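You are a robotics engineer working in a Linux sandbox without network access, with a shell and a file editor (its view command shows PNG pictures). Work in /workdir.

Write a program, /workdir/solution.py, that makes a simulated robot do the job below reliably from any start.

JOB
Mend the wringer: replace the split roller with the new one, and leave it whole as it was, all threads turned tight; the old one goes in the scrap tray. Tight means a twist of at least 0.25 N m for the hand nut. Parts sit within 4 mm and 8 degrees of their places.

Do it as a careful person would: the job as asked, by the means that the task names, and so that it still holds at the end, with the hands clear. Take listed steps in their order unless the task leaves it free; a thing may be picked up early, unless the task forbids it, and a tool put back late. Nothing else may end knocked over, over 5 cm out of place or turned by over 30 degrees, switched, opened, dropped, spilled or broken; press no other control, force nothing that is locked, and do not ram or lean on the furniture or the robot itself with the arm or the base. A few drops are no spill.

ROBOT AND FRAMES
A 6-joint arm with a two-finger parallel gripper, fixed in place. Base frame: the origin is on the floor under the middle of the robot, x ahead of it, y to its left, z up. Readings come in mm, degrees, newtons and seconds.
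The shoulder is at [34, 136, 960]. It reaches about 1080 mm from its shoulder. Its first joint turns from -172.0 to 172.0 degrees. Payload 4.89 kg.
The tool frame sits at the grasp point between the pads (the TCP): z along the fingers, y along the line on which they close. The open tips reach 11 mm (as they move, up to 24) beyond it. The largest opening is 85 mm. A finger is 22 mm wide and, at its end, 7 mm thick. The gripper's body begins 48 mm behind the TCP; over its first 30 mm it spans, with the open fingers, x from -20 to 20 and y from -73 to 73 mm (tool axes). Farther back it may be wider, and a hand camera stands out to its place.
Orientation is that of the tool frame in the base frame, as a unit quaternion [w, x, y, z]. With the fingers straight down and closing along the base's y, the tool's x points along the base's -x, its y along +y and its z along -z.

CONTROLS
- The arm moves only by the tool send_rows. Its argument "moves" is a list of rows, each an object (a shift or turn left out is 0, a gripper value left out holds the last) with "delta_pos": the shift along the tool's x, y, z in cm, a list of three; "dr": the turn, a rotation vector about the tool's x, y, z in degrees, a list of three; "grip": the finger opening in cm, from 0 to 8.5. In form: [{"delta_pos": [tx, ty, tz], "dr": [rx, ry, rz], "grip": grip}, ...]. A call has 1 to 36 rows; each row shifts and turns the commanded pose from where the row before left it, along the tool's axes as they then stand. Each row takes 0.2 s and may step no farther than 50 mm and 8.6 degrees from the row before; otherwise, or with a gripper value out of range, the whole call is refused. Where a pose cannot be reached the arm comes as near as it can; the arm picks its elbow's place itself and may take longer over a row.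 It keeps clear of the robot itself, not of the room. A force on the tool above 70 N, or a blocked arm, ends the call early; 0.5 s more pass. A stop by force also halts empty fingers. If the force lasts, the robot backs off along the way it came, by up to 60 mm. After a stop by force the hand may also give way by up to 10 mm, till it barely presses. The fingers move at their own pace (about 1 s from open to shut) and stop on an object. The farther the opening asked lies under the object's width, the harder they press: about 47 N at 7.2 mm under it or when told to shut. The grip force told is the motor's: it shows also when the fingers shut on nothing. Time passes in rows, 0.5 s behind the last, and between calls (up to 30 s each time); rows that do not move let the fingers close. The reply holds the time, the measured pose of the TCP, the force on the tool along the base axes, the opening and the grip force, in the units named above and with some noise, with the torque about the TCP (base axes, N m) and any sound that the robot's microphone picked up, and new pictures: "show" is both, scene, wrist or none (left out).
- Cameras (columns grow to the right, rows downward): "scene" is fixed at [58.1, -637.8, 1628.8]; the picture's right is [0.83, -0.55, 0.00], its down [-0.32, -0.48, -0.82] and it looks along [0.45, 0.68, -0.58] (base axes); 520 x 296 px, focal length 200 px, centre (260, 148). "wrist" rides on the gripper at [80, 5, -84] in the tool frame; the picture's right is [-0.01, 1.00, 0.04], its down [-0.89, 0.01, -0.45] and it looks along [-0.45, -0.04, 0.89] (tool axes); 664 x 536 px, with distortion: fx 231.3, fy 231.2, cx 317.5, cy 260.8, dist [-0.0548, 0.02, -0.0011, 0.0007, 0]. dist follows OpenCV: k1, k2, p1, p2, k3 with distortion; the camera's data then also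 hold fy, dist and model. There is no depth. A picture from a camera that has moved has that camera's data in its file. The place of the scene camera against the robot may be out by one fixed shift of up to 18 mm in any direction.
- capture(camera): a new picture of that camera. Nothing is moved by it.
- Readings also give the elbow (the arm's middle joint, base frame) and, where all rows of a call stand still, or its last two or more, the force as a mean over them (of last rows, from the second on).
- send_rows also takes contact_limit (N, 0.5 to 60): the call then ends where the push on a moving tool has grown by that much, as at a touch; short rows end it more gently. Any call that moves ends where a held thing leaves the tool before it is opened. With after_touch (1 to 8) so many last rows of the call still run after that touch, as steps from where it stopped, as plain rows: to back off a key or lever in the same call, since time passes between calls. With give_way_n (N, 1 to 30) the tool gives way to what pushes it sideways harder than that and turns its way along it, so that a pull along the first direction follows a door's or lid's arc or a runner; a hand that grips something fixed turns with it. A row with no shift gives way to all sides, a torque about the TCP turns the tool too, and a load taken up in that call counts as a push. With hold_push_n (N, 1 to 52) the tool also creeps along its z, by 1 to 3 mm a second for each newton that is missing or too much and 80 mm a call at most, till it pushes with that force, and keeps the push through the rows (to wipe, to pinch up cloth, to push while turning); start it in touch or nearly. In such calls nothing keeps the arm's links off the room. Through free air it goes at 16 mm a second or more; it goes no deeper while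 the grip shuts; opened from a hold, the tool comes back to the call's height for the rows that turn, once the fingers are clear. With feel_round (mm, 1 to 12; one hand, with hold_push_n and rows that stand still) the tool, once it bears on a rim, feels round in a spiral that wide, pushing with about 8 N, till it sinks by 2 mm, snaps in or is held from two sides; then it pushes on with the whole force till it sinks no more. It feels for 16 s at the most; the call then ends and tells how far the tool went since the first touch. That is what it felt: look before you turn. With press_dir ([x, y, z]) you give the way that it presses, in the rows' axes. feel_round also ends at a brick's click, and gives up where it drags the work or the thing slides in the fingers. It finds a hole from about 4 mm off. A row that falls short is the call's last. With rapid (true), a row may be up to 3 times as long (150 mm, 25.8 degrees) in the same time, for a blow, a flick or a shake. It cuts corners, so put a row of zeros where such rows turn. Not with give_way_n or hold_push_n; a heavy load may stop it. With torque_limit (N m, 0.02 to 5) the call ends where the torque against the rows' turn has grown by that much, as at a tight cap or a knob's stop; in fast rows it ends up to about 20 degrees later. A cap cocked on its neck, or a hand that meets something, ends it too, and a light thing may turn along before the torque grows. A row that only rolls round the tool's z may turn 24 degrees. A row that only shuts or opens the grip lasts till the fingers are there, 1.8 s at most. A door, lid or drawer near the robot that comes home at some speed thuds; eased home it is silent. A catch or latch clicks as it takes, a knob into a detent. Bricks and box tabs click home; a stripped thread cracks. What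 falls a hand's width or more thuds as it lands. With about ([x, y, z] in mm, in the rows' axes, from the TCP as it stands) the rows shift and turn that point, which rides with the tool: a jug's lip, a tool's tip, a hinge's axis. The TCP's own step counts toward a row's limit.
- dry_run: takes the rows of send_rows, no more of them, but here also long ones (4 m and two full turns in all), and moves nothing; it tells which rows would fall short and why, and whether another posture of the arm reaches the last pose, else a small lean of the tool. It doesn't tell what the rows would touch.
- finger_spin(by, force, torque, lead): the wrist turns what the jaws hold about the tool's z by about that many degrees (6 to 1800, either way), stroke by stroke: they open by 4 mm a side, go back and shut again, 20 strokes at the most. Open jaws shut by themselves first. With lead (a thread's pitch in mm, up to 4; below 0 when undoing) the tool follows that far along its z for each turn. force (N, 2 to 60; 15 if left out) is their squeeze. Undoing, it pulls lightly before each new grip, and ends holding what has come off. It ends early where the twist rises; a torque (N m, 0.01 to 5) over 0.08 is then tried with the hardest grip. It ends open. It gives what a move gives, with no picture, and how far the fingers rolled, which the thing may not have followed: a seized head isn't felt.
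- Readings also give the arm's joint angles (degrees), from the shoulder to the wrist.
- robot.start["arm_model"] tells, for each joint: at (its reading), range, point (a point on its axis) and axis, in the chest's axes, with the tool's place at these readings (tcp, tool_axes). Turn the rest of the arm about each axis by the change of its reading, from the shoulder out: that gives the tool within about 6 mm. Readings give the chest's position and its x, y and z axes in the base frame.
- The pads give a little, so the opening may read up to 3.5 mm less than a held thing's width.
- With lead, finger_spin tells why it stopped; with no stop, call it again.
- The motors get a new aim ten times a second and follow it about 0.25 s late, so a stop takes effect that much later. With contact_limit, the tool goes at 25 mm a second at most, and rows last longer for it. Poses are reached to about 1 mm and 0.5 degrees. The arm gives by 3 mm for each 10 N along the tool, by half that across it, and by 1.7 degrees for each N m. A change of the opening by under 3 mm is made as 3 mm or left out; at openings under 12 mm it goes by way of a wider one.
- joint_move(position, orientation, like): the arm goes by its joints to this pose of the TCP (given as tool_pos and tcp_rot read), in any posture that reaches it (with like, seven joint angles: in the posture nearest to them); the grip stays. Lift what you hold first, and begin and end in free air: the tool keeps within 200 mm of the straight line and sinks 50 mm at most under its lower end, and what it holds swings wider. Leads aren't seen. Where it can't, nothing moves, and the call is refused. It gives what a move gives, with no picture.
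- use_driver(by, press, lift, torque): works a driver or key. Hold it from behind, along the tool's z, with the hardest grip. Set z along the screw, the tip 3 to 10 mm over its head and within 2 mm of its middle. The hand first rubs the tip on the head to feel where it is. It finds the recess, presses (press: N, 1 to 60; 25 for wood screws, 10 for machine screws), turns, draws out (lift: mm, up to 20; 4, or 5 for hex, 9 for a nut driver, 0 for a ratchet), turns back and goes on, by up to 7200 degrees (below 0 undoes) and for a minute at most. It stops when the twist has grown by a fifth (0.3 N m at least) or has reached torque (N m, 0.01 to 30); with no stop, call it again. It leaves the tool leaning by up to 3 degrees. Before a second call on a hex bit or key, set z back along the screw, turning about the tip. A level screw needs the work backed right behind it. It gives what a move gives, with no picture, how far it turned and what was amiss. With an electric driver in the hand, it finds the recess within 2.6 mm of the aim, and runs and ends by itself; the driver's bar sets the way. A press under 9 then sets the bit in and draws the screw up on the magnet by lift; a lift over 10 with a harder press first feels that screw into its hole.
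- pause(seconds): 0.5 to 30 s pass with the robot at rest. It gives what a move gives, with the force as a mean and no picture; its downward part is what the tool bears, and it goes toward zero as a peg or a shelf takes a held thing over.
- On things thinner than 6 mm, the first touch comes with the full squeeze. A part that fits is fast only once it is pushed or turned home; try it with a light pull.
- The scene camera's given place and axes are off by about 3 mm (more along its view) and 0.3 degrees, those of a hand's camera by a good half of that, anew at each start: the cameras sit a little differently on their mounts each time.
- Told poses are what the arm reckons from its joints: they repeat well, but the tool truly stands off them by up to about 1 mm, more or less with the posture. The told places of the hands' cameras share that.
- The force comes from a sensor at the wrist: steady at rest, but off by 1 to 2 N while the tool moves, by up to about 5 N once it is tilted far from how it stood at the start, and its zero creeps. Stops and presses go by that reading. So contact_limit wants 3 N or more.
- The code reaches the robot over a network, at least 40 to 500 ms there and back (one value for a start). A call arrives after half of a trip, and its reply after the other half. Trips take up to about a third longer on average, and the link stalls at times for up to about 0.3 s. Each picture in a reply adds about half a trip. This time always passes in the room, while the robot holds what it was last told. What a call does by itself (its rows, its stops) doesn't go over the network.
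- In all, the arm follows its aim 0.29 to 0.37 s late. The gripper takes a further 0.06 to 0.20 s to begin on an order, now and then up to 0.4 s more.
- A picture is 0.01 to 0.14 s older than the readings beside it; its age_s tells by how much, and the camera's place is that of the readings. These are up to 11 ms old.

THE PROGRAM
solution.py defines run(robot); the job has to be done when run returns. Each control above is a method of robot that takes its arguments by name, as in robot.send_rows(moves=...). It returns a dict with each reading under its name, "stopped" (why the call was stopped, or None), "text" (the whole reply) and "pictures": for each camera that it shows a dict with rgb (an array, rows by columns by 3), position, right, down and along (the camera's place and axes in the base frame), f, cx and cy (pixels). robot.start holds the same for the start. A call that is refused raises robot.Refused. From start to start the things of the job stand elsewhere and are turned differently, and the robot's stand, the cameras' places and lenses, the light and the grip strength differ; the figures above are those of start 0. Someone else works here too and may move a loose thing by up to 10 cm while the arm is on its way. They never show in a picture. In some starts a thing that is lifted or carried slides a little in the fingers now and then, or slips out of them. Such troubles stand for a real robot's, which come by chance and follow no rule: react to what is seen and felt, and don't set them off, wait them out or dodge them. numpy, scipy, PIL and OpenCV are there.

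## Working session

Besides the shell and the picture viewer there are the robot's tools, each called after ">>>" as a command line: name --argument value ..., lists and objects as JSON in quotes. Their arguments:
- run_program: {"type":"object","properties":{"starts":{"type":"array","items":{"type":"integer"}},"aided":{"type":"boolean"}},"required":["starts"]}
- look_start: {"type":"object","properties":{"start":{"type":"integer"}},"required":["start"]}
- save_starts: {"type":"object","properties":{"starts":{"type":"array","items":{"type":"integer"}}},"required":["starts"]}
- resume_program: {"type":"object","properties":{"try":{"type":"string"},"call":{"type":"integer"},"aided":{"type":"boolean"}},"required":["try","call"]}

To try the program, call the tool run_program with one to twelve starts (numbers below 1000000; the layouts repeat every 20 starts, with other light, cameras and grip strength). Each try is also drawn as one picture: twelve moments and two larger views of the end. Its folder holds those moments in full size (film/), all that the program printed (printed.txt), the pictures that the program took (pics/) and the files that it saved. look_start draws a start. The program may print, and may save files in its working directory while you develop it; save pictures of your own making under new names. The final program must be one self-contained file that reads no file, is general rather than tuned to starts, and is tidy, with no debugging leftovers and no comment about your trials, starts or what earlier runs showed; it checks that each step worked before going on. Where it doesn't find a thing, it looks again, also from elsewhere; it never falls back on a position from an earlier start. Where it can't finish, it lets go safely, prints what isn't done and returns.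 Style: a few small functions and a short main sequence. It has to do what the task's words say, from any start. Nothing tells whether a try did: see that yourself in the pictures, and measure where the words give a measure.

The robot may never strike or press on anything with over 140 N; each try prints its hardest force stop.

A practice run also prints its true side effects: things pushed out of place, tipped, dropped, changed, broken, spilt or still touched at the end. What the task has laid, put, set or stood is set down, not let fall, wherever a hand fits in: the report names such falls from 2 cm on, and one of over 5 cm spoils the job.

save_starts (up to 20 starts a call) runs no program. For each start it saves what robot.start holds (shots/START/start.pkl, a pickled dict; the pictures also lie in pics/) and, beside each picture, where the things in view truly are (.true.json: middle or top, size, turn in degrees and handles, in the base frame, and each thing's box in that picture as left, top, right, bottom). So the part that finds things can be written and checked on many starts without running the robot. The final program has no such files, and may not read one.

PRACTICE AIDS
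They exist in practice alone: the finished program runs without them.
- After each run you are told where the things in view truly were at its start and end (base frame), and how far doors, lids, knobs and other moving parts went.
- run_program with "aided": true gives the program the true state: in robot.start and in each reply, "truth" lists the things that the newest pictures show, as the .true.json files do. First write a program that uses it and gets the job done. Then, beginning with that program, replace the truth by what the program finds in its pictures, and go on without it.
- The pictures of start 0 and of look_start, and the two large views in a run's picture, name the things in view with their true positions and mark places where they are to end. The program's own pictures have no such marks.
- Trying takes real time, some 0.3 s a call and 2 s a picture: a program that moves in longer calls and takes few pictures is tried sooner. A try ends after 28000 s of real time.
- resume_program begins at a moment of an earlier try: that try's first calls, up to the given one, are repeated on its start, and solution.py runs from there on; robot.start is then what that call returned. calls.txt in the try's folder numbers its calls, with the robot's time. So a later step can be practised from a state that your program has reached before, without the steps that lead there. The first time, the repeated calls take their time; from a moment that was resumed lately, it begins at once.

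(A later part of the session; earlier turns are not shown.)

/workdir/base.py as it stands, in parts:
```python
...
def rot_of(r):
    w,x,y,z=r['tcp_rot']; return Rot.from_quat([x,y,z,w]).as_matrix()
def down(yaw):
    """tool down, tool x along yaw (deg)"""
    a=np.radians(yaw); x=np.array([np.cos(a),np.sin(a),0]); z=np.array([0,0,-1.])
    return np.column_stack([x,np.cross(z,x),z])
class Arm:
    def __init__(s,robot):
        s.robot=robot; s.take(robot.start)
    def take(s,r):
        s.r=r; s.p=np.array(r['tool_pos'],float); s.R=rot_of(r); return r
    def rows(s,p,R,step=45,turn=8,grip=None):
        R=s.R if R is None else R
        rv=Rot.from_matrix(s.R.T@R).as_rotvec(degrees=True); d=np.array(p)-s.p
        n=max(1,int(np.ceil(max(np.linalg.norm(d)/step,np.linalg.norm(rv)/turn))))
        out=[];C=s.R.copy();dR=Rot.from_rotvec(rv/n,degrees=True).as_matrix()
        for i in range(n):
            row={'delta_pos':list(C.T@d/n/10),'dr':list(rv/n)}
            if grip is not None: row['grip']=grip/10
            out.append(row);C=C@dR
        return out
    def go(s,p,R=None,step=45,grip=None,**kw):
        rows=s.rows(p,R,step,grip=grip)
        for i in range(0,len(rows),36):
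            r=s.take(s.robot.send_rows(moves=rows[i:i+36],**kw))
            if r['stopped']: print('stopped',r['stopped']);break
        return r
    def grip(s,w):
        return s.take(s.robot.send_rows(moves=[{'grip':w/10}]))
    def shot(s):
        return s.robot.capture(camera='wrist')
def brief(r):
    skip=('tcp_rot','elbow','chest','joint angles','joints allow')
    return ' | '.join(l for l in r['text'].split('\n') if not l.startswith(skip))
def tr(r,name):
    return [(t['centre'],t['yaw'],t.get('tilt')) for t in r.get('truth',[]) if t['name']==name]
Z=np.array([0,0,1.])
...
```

View /workdir/v/a.png

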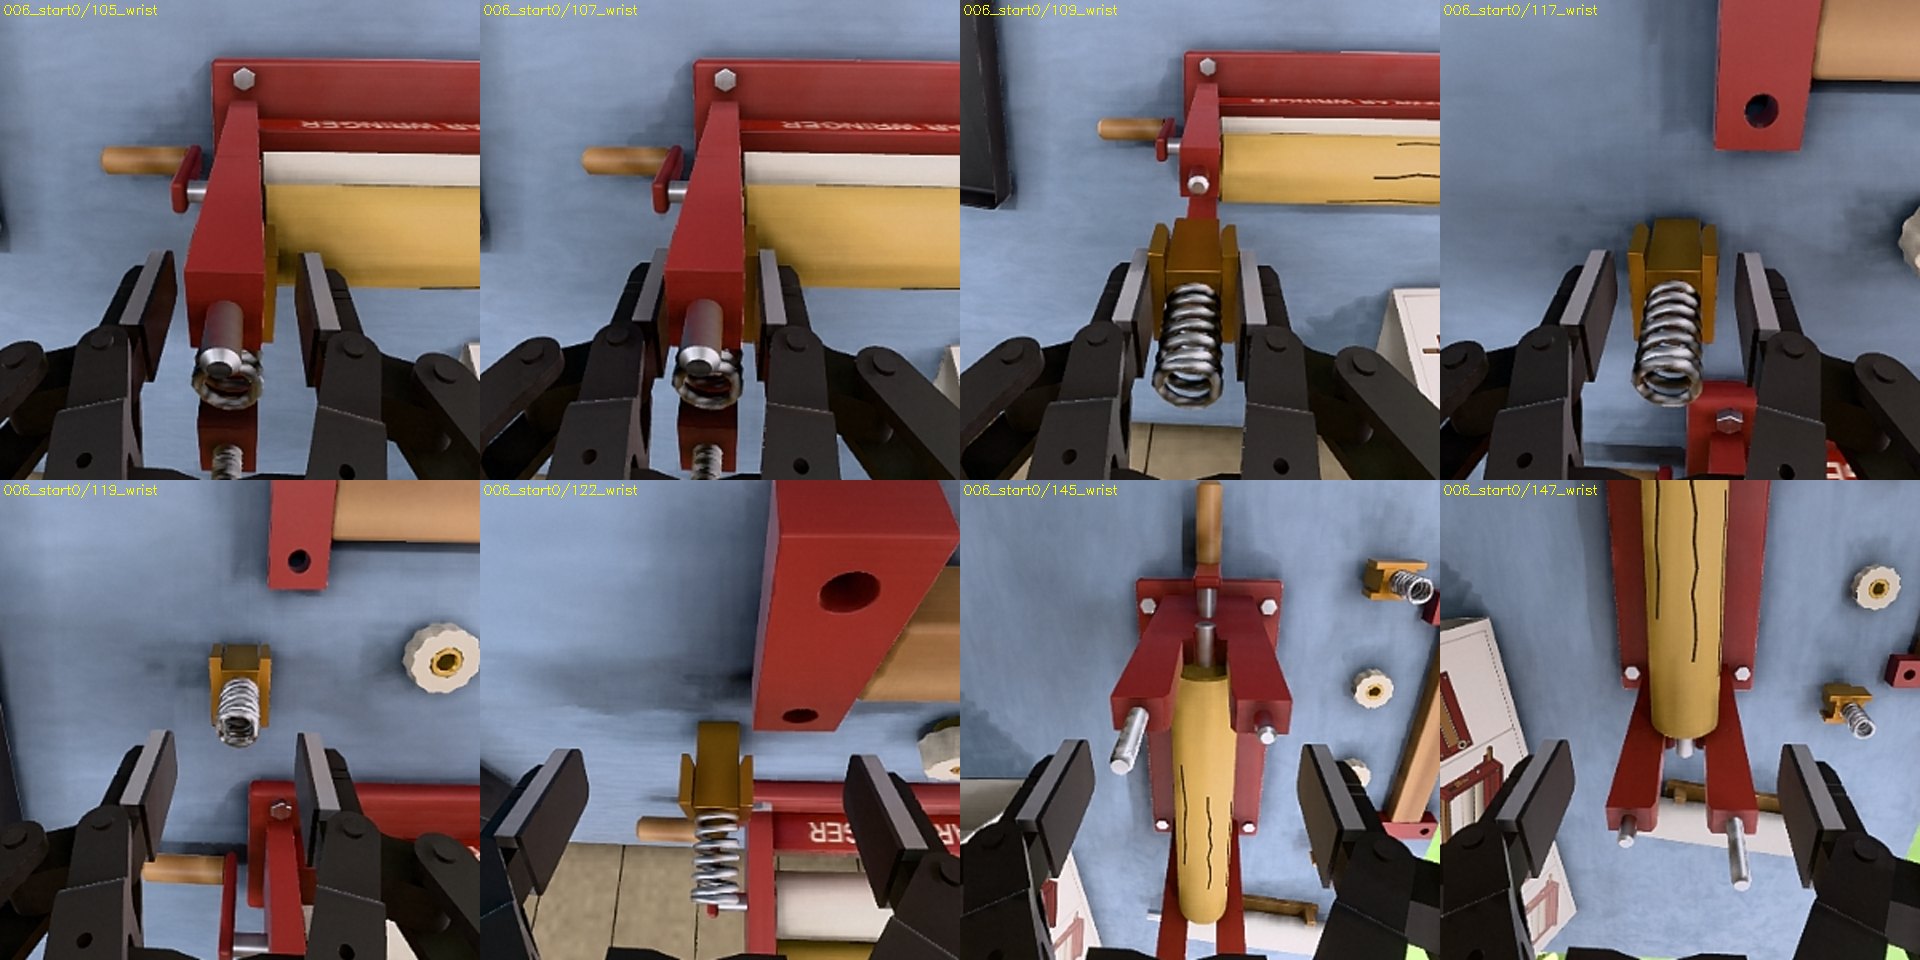

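```bash
cd /workdir
python3 - <<'E'
s=open('base.py').read()
i=s.index('class Arm'); j=s.index('def brief')
new='''class Arm:
    def __init__(s,robot):
        s.robot=robot; s.take(robot.start if 'tool_pos' in robot.start else robot.pause(seconds=0.5)); s.cp,s.cR=s.p,s.R
    def take(s,r):
        s.r=r; s.p=np.array(r['tool_pos'],float); s.R=rot_of(r); return r
    def path(s,poses,grip=None,**kw):
        rows=[];p,R=s.cp,s.cR
        for q,Q in poses:
            row={'delta_pos':list(R.T@(q-p)/10),'dr':list(Rot.from_matrix(R.T@Q).as_rotvec(degrees=True))}
            if grip is not None: row['grip']=grip/10
            rows.append(row);p,R=q,Q
        for i in range(0,len(rows),36):
            r=s.take(s.robot.send_rows(moves=rows[i:i+36],**kw))
            if r['stopped']: break
        if r['stopped'] or 'hold_push_n' in kw:
            d=p-s.cp
            if 'contact_limit' in kw: s.cp=s.cp+d*((s.p-s.cp)@d)/(d@d)
            else: s.cp,s.cR=s.p,s.R
        else: s.cp,s.cR=p,R
        return r
    def go(s,p,R=None,step=45,grip=None,**kw):
        R=s.cR if R is None else R
        rv=Rot.from_matrix(s.cR.T@R).as_rotvec(degrees=True); d=np.array(p)-s.cp
        n=max(1,int(np.ceil(max(np.linalg.norm(d)/step,np.linalg.norm(rv)/8))))
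        return s.path([(s.cp+d*i/n,s.cR@Rot.from_rotvec(rv*i/n,degrees=True).as_matrix()) for i in range(1,n+1)],grip,**kw)
    def grip(s,w):
        return s.take(s.robot.send_rows(moves=[{'grip':w/10}]))
    def shot(s):
        return s.robot.capture(camera='wrist')
'''
s=s[:i]+new+s[j:]
s=s.replace("return ' | '.join(l for l in r['text'].split('\\n') if not l.startswith(skip))","return ' '.join(l.split(': ',1)[-1][:110] for l in r['text'].split('\\n') if not l.startswith(skip))")
open('base.py','w').write(s)
E
cat > e1.py <<'E'
def run(robot):
    a=Arm(robot)
    np.set_printoptions(precision=2,suppress=True)
    c=np.array([768.4,223.4,975]); yaw=-80.5
    u=np.array([np.cos(np.radians(yaw)),np.sin(np.radians(yaw)),0]); v=np.array([-u[1],u[0],0])
    R0=down(yaw-90); R1=down(yaw)
    at=lambda q,z:np.array([q[0],q[1],z])
    P=lambda t,r:print(t,brief(r))
    a.go(at(c,903),R1); P('grip',a.grip(0)); a.shot()
    P('lift',a.go(at(c,1030),contact_limit=15)); print(tr(a.shot(),'split roller'))
    t=[740,-140]; a.go(at(t,1040),down(-178)); a.go(at(t,830)); P('set',a.go(at(t,800),step=2,contact_limit=6)); P('open',a.grip(55)); a.go(at(t,1060)); print(tr(a.shot(),'split roller'))
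    t=[656,513]; a.go(at(t,1060),down(180),grip=70); a.go(at(t,900));a.shot(); a.go(at(t,818));P('grip',a.grip(0)); P('lift',a.go(at(t,1040))); print(tr(a.shot(),'new roller'))
    a.go(at(c,1040),R1); print(tr(a.shot(),'new roller')); P('in',a.go(at(c,895),contact_limit=8)); print(tr(a.shot(),'new roller')); a.grip(60); a.go(at(c,1060)); print(tr(a.shot(),'new roller'))
    for sg,off in ((1,u*1.5),(-1,v*2.5)):
        q=c-v*140+sg*u*150; e=c+sg*u*124.6+off
        a.go(at(q,1060),R0,grip=42); a.go(at(q,821)); P('grip',a.grip(0)); a.go(at(q,1060)); a.go(at(e,1060)); a.go(at(e,1020))
        for z in (1000,985,965,935):
            P('blk',a.go(at(e,z),contact_limit=10))
            if a.r['stopped']:break
        r=a.shot(); print(tr(r,'bearing block'),tr(r,'pressure spring'))
        if a.p[2]>945:
            a.go(a.cp+Z*3); a.go(a.cp-off); P('blk2',a.go(at(e-off,935),contact_limit=10))
        a.grip(42); a.go(at(e,1060))
    q=c-v*220; a.go(at(q,1060),R1,grip=55); a.go(at(q,802)); P('grip',a.grip(0)); a.go(at(q,1045)); a.go(at(c,1045)); print(tr(a.shot(),'top bar'))
    P('bar',a.go(at(c,985),step=2,contact_limit=10)); print(tr(a.shot(),'top bar')); a.grip(55); a.go(at(c,1060)); print(tr(a.shot(),'top bar'))
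    q=[629.3,149];a.go(at(q,1060),R0); a.go(at(q,805)); P('grip',a.grip(0)); a.go(at(q,1050));a.go([814,104.5,1050]); print(tr(a.shot(),'hand nut')); P('end',a.go([814,104.5,1040]))
E
cat base.py e1.py > solution.py
```

```text
(no output)
```

>>> resume_program --try "006_start0" --call 132 --aided true

```text
start 0: the program ran to its end; ended at 601 s after 69 calls; force stops 0; side effects: wring nut1 is still touched; picture: runs/007_start0/film.png
truly, at the start (base frame, mm): new roller middle [656.0, 513.0, 806.0], turned 0.0 degrees; bearing block middle [748.0, 346.0, 920.0], turned -80.0 degrees; bearing block middle [789.0, 101.0, 920.0], turned -80.0 degrees; pressure spring middle [789.0, 101.0, 949.0], turned -80.0 degrees; top bar middle [768.0, 223.0, 975.0], turned -80.0 degrees; hand nut middle [723.0, 342.0, 995.0], turned 120.0 degrees; hand nut middle [814.0, 105.0, 993.0], turned -80.0 degrees; split roller middle [768.0, 223.0, 891.0], turned -80.0 degrees; wring scrap top [740.0, -140.0, 781.0], turned -88.0 degrees
truly, at the end (base frame, mm): new roller middle [768.0, 225.0, 891.0], turned 100.0 degrees; bearing block middle [748.0, 347.0, 920.0], turned -80.0 degrees; top bar middle [768.0, 224.0, 975.0], turned -80.0 degrees; hand nut middle [612.0, 248.0, 786.0], turned -64.0 degrees; hand nut middle [814.0, 104.0, 1021.0], turned -79.0 degrees; split roller middle [742.0, -138.0, 802.0], turned -178.0 degrees; wring scrap top [740.0, -140.0, 781.0], turned -88.0 degrees; wringer crank middle [770.0, 211.0, 846.0], turned to 0.0 degrees (shut 0.0, open 360.0); scrap tray middle [740.0, -140.0, 792.0], turned -88.0 degrees
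truly, parts that move: wringer crank turns from 0 (shut) to 360 (open) degrees: 0 at the start, 0 to 0 on the way, 0 at the end
0.6, -0.1] [0.28, 0.15, -0.74] [-0.08, 0.05, -0.01] 54.8 0.0
[([742.0, -138.0, 802.0], -178.0, 2)]
grip 510.2 [655.0, 512.8, 820.7] [0.5, -0.1, -0.1] [0.37, -0.01, 0.05] [0.02, 0.07, -0.01] 41.5 44.8
lift 512.0 [654.1, 512.2, 1042.1] [-0.1, 0.1, -5.6] [0.0, 0.01, -0.01] 41.5 45.2
[([655.0, 512.0, 1027.0], 0.0, 2)]
[([768.0, 225.0, 1027.0], 99.0, 2)]
in 522.5 [768.4, 222.9, 905.8] [0.3, 0.0, -2.0] [-0.08, 0.01, 0.05] 41.5 45.3 the force on the tool changed by as much as was asked; the commanded pose now lies on the row's line, as far a
[([768.0, 225.0, 891.0], 99.0, 2)]
[([767.0, 225.0, 891.0], 100.0, 11)]
grip 532.8 [656.2, 51.7, 820.2] [0.2, 0.5, 0.4] [0.17, 0.28, 0.4] [-0.05, 0.03, 0.0] 27.3 47.4
blk 539.1 [789.4, 98.4, 999.6] [0.2, -0.2, -1.5] [0.05, 0.03, -0.01] 27.3 46.9
blk 540.5 [789.5, 99.6, 984.1] [0.1, 2.4, -1.8] [0.09, 0.05, -0.05] 27.3 47.4
blk 542.1 [789.3, 99.4, 964.9] [-1.2, 4.2, -0.6] [0.0, 0.03, -0.09] 27.3 46.8
blk 544.3 [789.3, 99.6, 940.4] [-0.1, 0.8, 0.1] [-0.01, 0.02, -0.03] 27.3 47.1 the force on the tool changed by as much as was asked; the commanded pose now lies on the row's line, as far a
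[([605.0, 349.0, 799.0], -81.0, 0), ([789.0, 100.0, 920.0], -80.0, 0)] [([789.0, 100.0, 949.0], -80.0, 0)]
grip 553.2 [604.9, 347.4, 821.8] [-0.3, 0.0, 0.5] [-0.13, 0.11, 0.39] [0.03, -0.01, -0.01] 27.3 46.7
blk 559.5 [748.0, 345.5, 1000.3] [-4.1, -0.9, -1.3] [0.05, 0.17, -0.03] 27.3 46.8
blk 560.9 [747.8, 345.9, 985.6] [-4.5, -1.0, -0.8] [0.02, 0.1, -0.04] 27.3 46.9
blk 562.5 [747.5, 345.8, 966.2] [-7.8, -1.1, -0.3] [0.01, 0.04, -0.05] 27.3 47.1
blk 564.7 [747.5, 346.4, 942.2] [-4.9, -1.3, 0.3] [0.03, 0.05, -0.07] 27.3 46.3 the force on the tool changed by as much as was asked; the commanded pose now lies on the row's line, as far a
[([748.0, 347.0, 920.0], -80.0, 0)] [([748.0, 347.0, 949.0], -80.0, 0)]
grip 575.0 [551.8, 186.0, 800.4] [0.2, -0.1, 0.2] [-0.25, -0.11, 0.61] [0.19, 0.12, 0.04] 31.9 46.6
[([768.0, 223.0, 1029.0], -80.0, 0)]
bar 586.2 [768.5, 222.7, 989.3] [0.1, -0.1, -2.0] [0.13, 0.02, 0.01] 31.9 46.9 the force on the tool changed by as much as was asked; the commanded pose now lies on the row's line, as far a
[([768.0, 224.0, 975.0], -80.0, 0)]
[([768.0, 224.0, 975.0], -80.0, 0)]
grip 596.1 [629.7, 148.6, 804.3] [-0.1, -0.6, 0.5] [-0.13, -0.47, 0.29] [0.09, -0.03, -0.01] 32.8 46.5
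[([612.0, 248.0, 786.0], -64.0, 0), ([814.0, 104.0, 1031.0], -79.0, 1)]
end 601.2 [814.2, 103.8, 1039.2] [-0.3, 0.1, -0.2] [0.0, -0.03, 0.0] 32.8 47.0
```

```bash
cd /workdir && head -6 runs/007_start0/printed.txt
cat > e1.py <<'E'
def run(robot):
    a=Arm(robot)
    np.set_printoptions(precision=2,suppress=True)
    at=lambda q,z:np.array([q[0],q[1],z])
    P=lambda t,r:print(t,brief(r)[:130],r['joint angles'][6])
    n=np.array([813.9,104.4,0]); y0=-170.5
    for off in ((0,0),(2,0),(0,3.5),(0,0)):
        q=n[:2]+off
        a.go(at(q,1034),down(y0)); P(off,a.go(at(q,1012),step=1.5,contact_limit=5)); print(tr(a.shot(),'hand nut')[-1]); a.go(at(q,1034))
    j=a.r['joint angles'][6]
    lo,hi=y0-(165+j),y0+(165-j)
    # which way does joint 6 go
    a.go(at(n,1034),down(y0+10)); print(a.r['joint angles'][6]-j)
    sg=np.sign(a.r['joint angles'][6]-j)
    mid=y0-sg*j
    def roll(y1,y2,z1,z2,st=22,**kw):
        m=int(np.ceil(abs(y2-y1)/st))
        return a.path([(at(n,z1+(z2-z1)*i/m),down(y1+(y2-y1)*i/m)) for i in range(1,m+1)],**kw)
    roll(y0+10,mid+150,1034,1034)
    P('touch',a.go(at(n,1012),step=1.5,contact_limit=5))
    z=a.cp[2]-1.5
    for i in range(9):
        a.go(at(n,z))
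        try: r=roll(mid+150,mid-150,z,z-1.04,st=12,torque_limit=0.4)
        except robot.Refused as e:
            print(e); r=roll(mid+150,mid-150,z,z,st=12,torque_limit=0.4)
        P('turn',r); print(tr(a.shot(),'hand nut')[-1])
        if r['stopped']: print(r['text']);break
        z=a.p[2]-0.3
        a.grip(46); roll(mid-150,mid+150,a.cp[2],a.cp[2]); P('grip',a.grip(0))
E
cat base.py e1.py > solution.py
```

```text
grip 481.6 [768.4, 224.0, 902.5] [0.6, 0.0, 0.2] [0.46, 0.07, 0.28] [0.03, 0.08, 0.0] 41.5 45.4
lift 487.7 [768.9, 223.1, 1029.0] [0.2, -0.1, -5.6] [0.04, 0.03, -0.03] 41.5 44.3
[([769.0, 223.0, 1017.0], -80.0, 0)]
set 496.1 [742.5, -139.2, 813.6] [0.2, -0.1, -5.3] [0.03, 0.05, 0.0] 41.5 45.0 the force on the tool changed by as much as was asked; the commanded pose now lies on the row's line, as far a
open 497.4 [742.7, -139.3, 813.7] [0.3, 0.6, -0.1] [0.28, 0.15, -0.74] [-0.08, 0.05, -0.01] 54.8 0.0
[([742.0, -138.0, 802.0], -178.0, 2)]
```

>>> resume_program --try "007_start0" --call 201 --aided true

```text
start 0: the program ran to its end; ended at 717 s after 58 calls; force stops 0; side effects: wring nut1 is still touched; picture: runs/008_start0/film.png
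truly, at the start (base frame, mm): new roller middle [656.0, 513.0, 806.0], turned 0.0 degrees; bearing block middle [748.0, 346.0, 920.0], turned -80.0 degrees; bearing block middle [789.0, 101.0, 920.0], turned -80.0 degrees; pressure spring middle [789.0, 101.0, 949.0], turned -80.0 degrees; top bar middle [768.0, 223.0, 975.0], turned -80.0 degrees; hand nut middle [723.0, 342.0, 995.0], turned 120.0 degrees; hand nut middle [814.0, 105.0, 993.0], turned -80.0 degrees; split roller middle [768.0, 223.0, 891.0], turned -80.0 degrees; wring scrap top [740.0, -140.0, 781.0], turned -88.0 degrees
truly, at the end (base frame, mm): new roller middle [768.0, 225.0, 891.0], turned 100.0 degrees; bearing block middle [789.0, 100.0, 920.0], turned -80.0 degrees; pressure spring middle [789.0, 100.0, 949.0], turned -80.0 degrees; top bar middle [768.0, 224.0, 975.0], turned -80.0 degrees; hand nut middle [612.0, 248.0, 786.0], turned -64.0 degrees; hand nut middle [814.0, 105.0, 993.0], turned -16.0 degrees; split roller middle [742.0, -138.0, 802.0], turned -178.0 degrees; wring scrap top [740.0, -140.0, 781.0], turned -88.0 degrees; wringer crank middle [770.0, 211.0, 846.0], turned to 0.0 degrees (shut 0.0, open 360.0); scrap tray middle [740.0, -140.0, 792.0], turned -88.0 degrees
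truly, parts that move: wringer crank turns from 0 (shut) to 360 (open) degrees: 0 at the start, 0 to 0 on the way, 0 at the end
hanged by as much as was asked; -11.7
([814.0, 108.0, 1008.0], -79.0, 0)
(0, 0) 620.5 [813.8, 104.1, 1017.5] [0.3, 0.1, 0.1] [-0.02, 0.06, 0.0] 32.8 46.6 the force on the tool changed by as much as was asked; t -12.0
([814.0, 105.0, 999.0], -79.0, 0)
-9.8
touch 628.2 [813.9, 104.2, 1017.5] [-0.3, 0.2, 0.1] [0.03, 0.01, 0.0] 32.8 46.9 the force on the tool changed by as much as was asked; t -149.5
turn 635.0 [813.6, 104.3, 1016.3] [0.2, -0.3, 0.0] [0.02, -0.01, 0.02] 32.8 47.2 150.2
([814.0, 105.0, 998.0], 119.0, 0)
grip 641.7 [813.8, 104.2, 1016.2] [-0.4, -0.7, -0.2] [-0.05, -0.36, -0.28] [0.03, -0.01, 0.01] 32.8 46.5 -149.6
turn 649.4 [813.8, 104.3, 1015.6] [-1.7, -0.1, -5.8] [-0.05, -0.08, 0.02] 32.8 47.1 150.1
([814.0, 105.0, 997.0], 179.0, 0)
grip 657.4 [813.8, 104.2, 1017.0] [0.0, -0.3, -0.1] [0.15, -0.42, -0.16] [0.04, 0.01, -0.01] 32.8 46.7 -149.9
turn 664.3 [813.7, 104.3, 1015.9] [-0.4, 0.1, 0.1] [0.01, 0.0, 0.02] 32.8 47.1 150.1
([814.0, 105.0, 996.0], -121.0, 0)
grip 670.9 [813.9, 104.2, 1017.4] [0.0, -0.1, 0.1] [-0.14, -0.36, -0.15] [-0.03, 0.01, 0.0] 32.8 47.1 -149.8
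turn 677.7 [813.7, 104.2, 1016.3] [-0.9, -0.3, -6.6] [0.03, 0.0, 0.02] 32.8 46.9 150.0
([814.0, 105.0, 995.0], -60.0, 0)
grip 685.0 [813.8, 104.2, 1018.6] [0.1, -0.3, 0.1] [0.23, -0.28, -0.27] [0.04, -0.01, 0.0] 32.8 46.5 -149.6
turn 691.8 [813.7, 104.3, 1017.4] [-0.9, -0.4, -9.1] [0.02, -0.05, 0.03] 32.8 47.1 150.2
([814.0, 105.0, 994.0], 0.0, 0)
grip 698.9 [813.7, 104.2, 1020.0] [-0.4, -0.6, 0.0] [-0.31, -0.39, 0.08] [0.02, -0.03, 0.01] 32.8 47.2 -149.9
turn 705.7 [813.7, 104.4, 1018.8] [-1.5, -0.7, -10.0] [-0.08, -0.1, 0.02] 32.8 47.0 150.2
([814.0, 105.0, 993.0], 60.0, 0)
grip 713.0 [813.9, 104.0, 1022.1] [-0.1, -0.6, 0.3] [-0.13, -0.53, 0.05] [0.04, -0.01, -0.01] 32.8 46.8 -149.6
turn 716.4 [814.1, 104.6, 1022.2] [-0.4, 1.5, -0.1] [0.26, 0.53, -0.34] 32.5 46.5 the torque grew by the amount asked; the commanded po -66.4
([814.0, 105.0, 993.0], -17.0, 0)
time_s: 716.4
tool_pos: [814.1, 104.6, 1022.2]
tcp_rot: [-0.002, -0.531, 0.848, 0.002]
wrist_force: [-0.4, 1.5, -0.1]
ft_torque: [0.26, 0.53, -0.34]
width: 32.5
grasp_force: 46.5
joint angles: [-2.3, 37.7, 0.0, 56.9, 94.3, 89.9, -66.4]
elbow: [319.8, -2.9, 1296.0]
joints allow a turn about the tool's z of: [240.0, -100.0]
chest position: [0.1, 0.0, 960.0]
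chest axes: [[1.0, 0.0, -0.0001], [0.0, 1.0, -0.0001], [0.0001, 0.0001, 1.0]]
stopped in row 9: the torque grew by the amount asked; the commanded pose is now the measured one
```

```bash
cd /workdir; head -6 runs/008_start0/printed.txt
```

```text
(0, 0) 605.8 [813.7, 104.4, 1017.5] [0.2, 0.1, 0.6] [0.02, 0.01, 0.0] 32.8 47.0 the force on the tool changed by as much as was asked; th -12.0
([814.0, 105.0, 999.0], -79.0, 0)
(2, 0) 610.5 [816.4, 104.6, 1025.8] [0.3, -0.1, 0.3] [0.03, 0.0, 0.0] 32.8 46.9 the force on the tool changed by as much as was asked; th -11.9
([816.0, 105.0, 1008.0], -79.0, 0)
(0, 3.5) 615.1 [813.9, 107.9, 1026.0] [0.5, -0.2, 1.1] [0.05, 0.03, -0.01] 32.8 46.7 the force on the tool changed by as much as was asked; -11.7
([814.0, 108.0, 1008.0], -79.0, 0)
```

```bash
cd /workdir && grep -v -E "^(turn|grip|\()" runs/008_start0/printed.txt | head -3
cat > p1_motion.py <<'E'
"""Mends the wringer: takes it apart, swaps the split roller for the new one, builds it up again."""
import itertools

import cv2
import numpy as np
from scipy import ndimage
from scipy.optimize import least_squares
from scipy.spatial.transform import Rotation

X, Y, Z = np.eye(3)


class Trouble(Exception):
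    """A step did not work out."""


# ---------------------------------------------------------------- poses (4 x 4, mm and degrees)

def shift(x=0.0, y=0.0, z=0.0):
    pose = np.eye(4)
    pose[:3, 3] = x, y, z
    return pose


def turn(vector):
    pose = np.eye(4)
    pose[:3, :3] = cv2.Rodrigues(np.radians(np.asarray(vector, float)))[0]
    return pose


def level(point, yaw=0.0):
    return shift(*point) @ turn(Z * yaw)


def raised(pose, height):
    return shift(z=height) @ pose


def at_height(pose, height):
    return raised(pose, height - pose[2, 3])


def place(pose):
    return pose[:3, 3]


def bearing(vector):
    return np.degrees(np.arctan2(vector[1], vector[0]))


def yaw_of(pose):
    return bearing(pose[:3, 0])


def wrap(angle, period=360.0):
    return (angle + period / 2) % period - period / 2


def rotation_of(pose):
    return Rotation.from_matrix(pose[:3, :3]).as_rotvec(degrees=True)


def apply(pose, points):
    return np.asarray(points) @ pose[:3, :3].T + pose[:3, 3]


inverse = np.linalg.inv
length = np.linalg.norm
DOWN = turn(X * 180)


# ---------------------------------------------------------------- the arm

HUB = np.array([60.0, 0.0, 960.0])
SIDE_OFFSET, WRIST_LINK, HAND_LENGTH = 134.0, 100.0, 242.0
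SHORTEST_STRETCH, LONGEST_STRETCH, ROLL_LIMIT = 220.0, 810.0, 168.0


def posture(pose):
    """First joint, last joint and the stretch from shoulder to wrist for a pose of the tool."""
    x, _, z, tcp = pose[:3].T
    wrist = tcp - HAND_LENGTH * z - HUB
    swing = bearing(wrist) - np.degrees(np.arcsin(min(1.0, SIDE_OFFSET / length(wrist[:2]))))
    side = turn(Z * swing)[:3, 1]
    link = np.cross(z, side) / length(np.cross(z, side))
    roll = np.degrees(np.arctan2(np.cross(x, link) @ z, -link @ x))
    return swing, roll, length(wrist - SIDE_OFFSET * side - WRIST_LINK * link)


def reachable(*poses):
    return all(abs(roll) < ROLL_LIMIT and SHORTEST_STRETCH < stretch < LONGEST_STRETCH
               for _, roll, stretch in map(posture, poses))


def between(start, end, step, angle):
    """Poses along a straight line, turning about the vertical the way the last joint allows."""
    (swing0, roll0, _), (swing1, roll1, _) = posture(start), posture(end)
    by_joints = (swing1 - roll1) - (swing0 - roll0)
    spin = by_joints + wrap(yaw_of(end) - yaw_of(start) - by_joints)
    lean = rotation_of(inverse(turn(Z * spin) @ start) @ end)
    way = place(end) - place(start)
    count = int(max(length(way) / step, (abs(spin) + length(lean)) / angle)) + 1
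    poses = []
    for share in np.arange(1, count + 1) / count:
        poses.append(turn(Z * spin * share) @ start @ turn(lean * share))
        poses[-1][:3, 3] = place(start) + way * share
    return poses


class Arm:
    """Moves the tool in the base frame; `aim` follows the commanded pose, `pose` the measured one."""

    def __init__(self, robot):
        self.robot = robot
        self.read(robot.start)
        self.aim = self.pose

    def read(self, reply):
        self.pose = shift(*reply["tool_pos"])
        self.pose[:3, :3] = Rotation.from_quat(np.roll(reply["tcp_rot"], -1)).as_matrix()
        self.force, self.torque = np.array(reply["wrist_force"]), np.array(reply["ft_torque"])
        self.width, self.stopped = reply["width"], reply["stopped"]

    def follow(self, poses, opening=None, **limits):
        """Sends the poses as rows and tells whether they all ran."""
        for first in range(0, len(poses), 36):
            chunk = poses[first:first + 36]
            steps = [inverse(a) @ b for a, b in zip([self.aim] + chunk, chunk)]
            rows = [{"delta_pos": (place(s) / 10).tolist(), "dr": rotation_of(s).tolist()} for s in steps]
            if opening is not None:
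                rows[0]["grip"] = min(opening, 85) / 10
            self.read(self.robot.send_rows(moves=rows, **limits))
            if self.stopped:
                self.aim = self.pose.copy()
                if all(length(row["dr"]) < 0.2 for row in rows):
                    self.aim[:3, :3] = chunk[-1][:3, :3]
                return False
            self.aim = chunk[-1]
        return True

    def move(self, pose, opening=None, step=45.0):
        """A move through free air; what is measured at its end keeps `aim` from drifting."""
        far = length(place(pose) - place(self.aim)) > 150
        if not self.follow(between(self.aim, pose, step, 8.4), opening):
            raise Trouble(f"a move was stopped ({self.stopped})")
        error = inverse(self.aim) @ self.pose
        self.aim = self.aim @ shift(*place(error) * (0.7 if far else 0.4)) @ turn(rotation_of(error) * 0.25)

    def feel(self, pose, force, step=5.0):
        """Moves until something pushes back, and tells whether it did."""
        return not self.follow(between(self.aim, pose, step, 2.0), contact_limit=force)

    def grip(self, opening):
        self.read(self.robot.send_rows(moves=[{"grip": min(opening, 85) / 10}]))
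        return self.width
E
cat > e1.py <<'E'
def run(robot):
    arm=Arm(robot)
    T={t['name']:t for t in robot.start['truth']}
    b=T['top bar'];k=b['size'][0]/275
    W=level(np.array(b['centre'])-Z*198*k,b['yaw'])
    def look(target,height,yaw):
        for back in np.arange(0,400,15):
            out=(target-HUB)*[1,1,0]; out/=length(out)
            for lean in (0,10,20):
                P=shift(*(target+Z*height-out*back))@turn(np.cross(out,Z)*lean)@turn(Z*yaw)@DOWN@shift(-80,0,84)
                if reachable(P):
                    arm.move(P); robot.capture(camera='wrist'); print(back,lean,np.round(place(arm.pose)-place(P),1),end='; '); return
        print('no view',end='; ')
    az=bearing(place(W)-HUB)+np.random.uniform(-12,12)
    arm.move(level(HUB,az)@shift(480,0,290)@turn(Z*180)@DOWN); robot.capture(camera='wrist')
    y=b['yaw']
    look(apply(W,[0,-150,0]),470,y-90)
    look(apply(W,[130,-60,0]),400,y)
    look(apply(W,[0,-60,0]),400,y-90)
    look(apply(W,[-130,-60,0]),400,y-180)
    t=np.array(T['new roller']['centre']); look(t,380,bearing(HUB-t))
    t=np.array(T['wring scrap']['top']); look(t,400,bearing(HUB-t))
E
cat p1_motion.py e1.py > solution.py
```

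```text
-9.8
touch 628.2 [813.9, 104.2, 1017.5] [-0.3, 0.2, 0.1] [0.03, 0.01, 0.0] 32.8 46.9 the force on the tool changed by as much as was asked; t -149.5
time_s: 716.4
```

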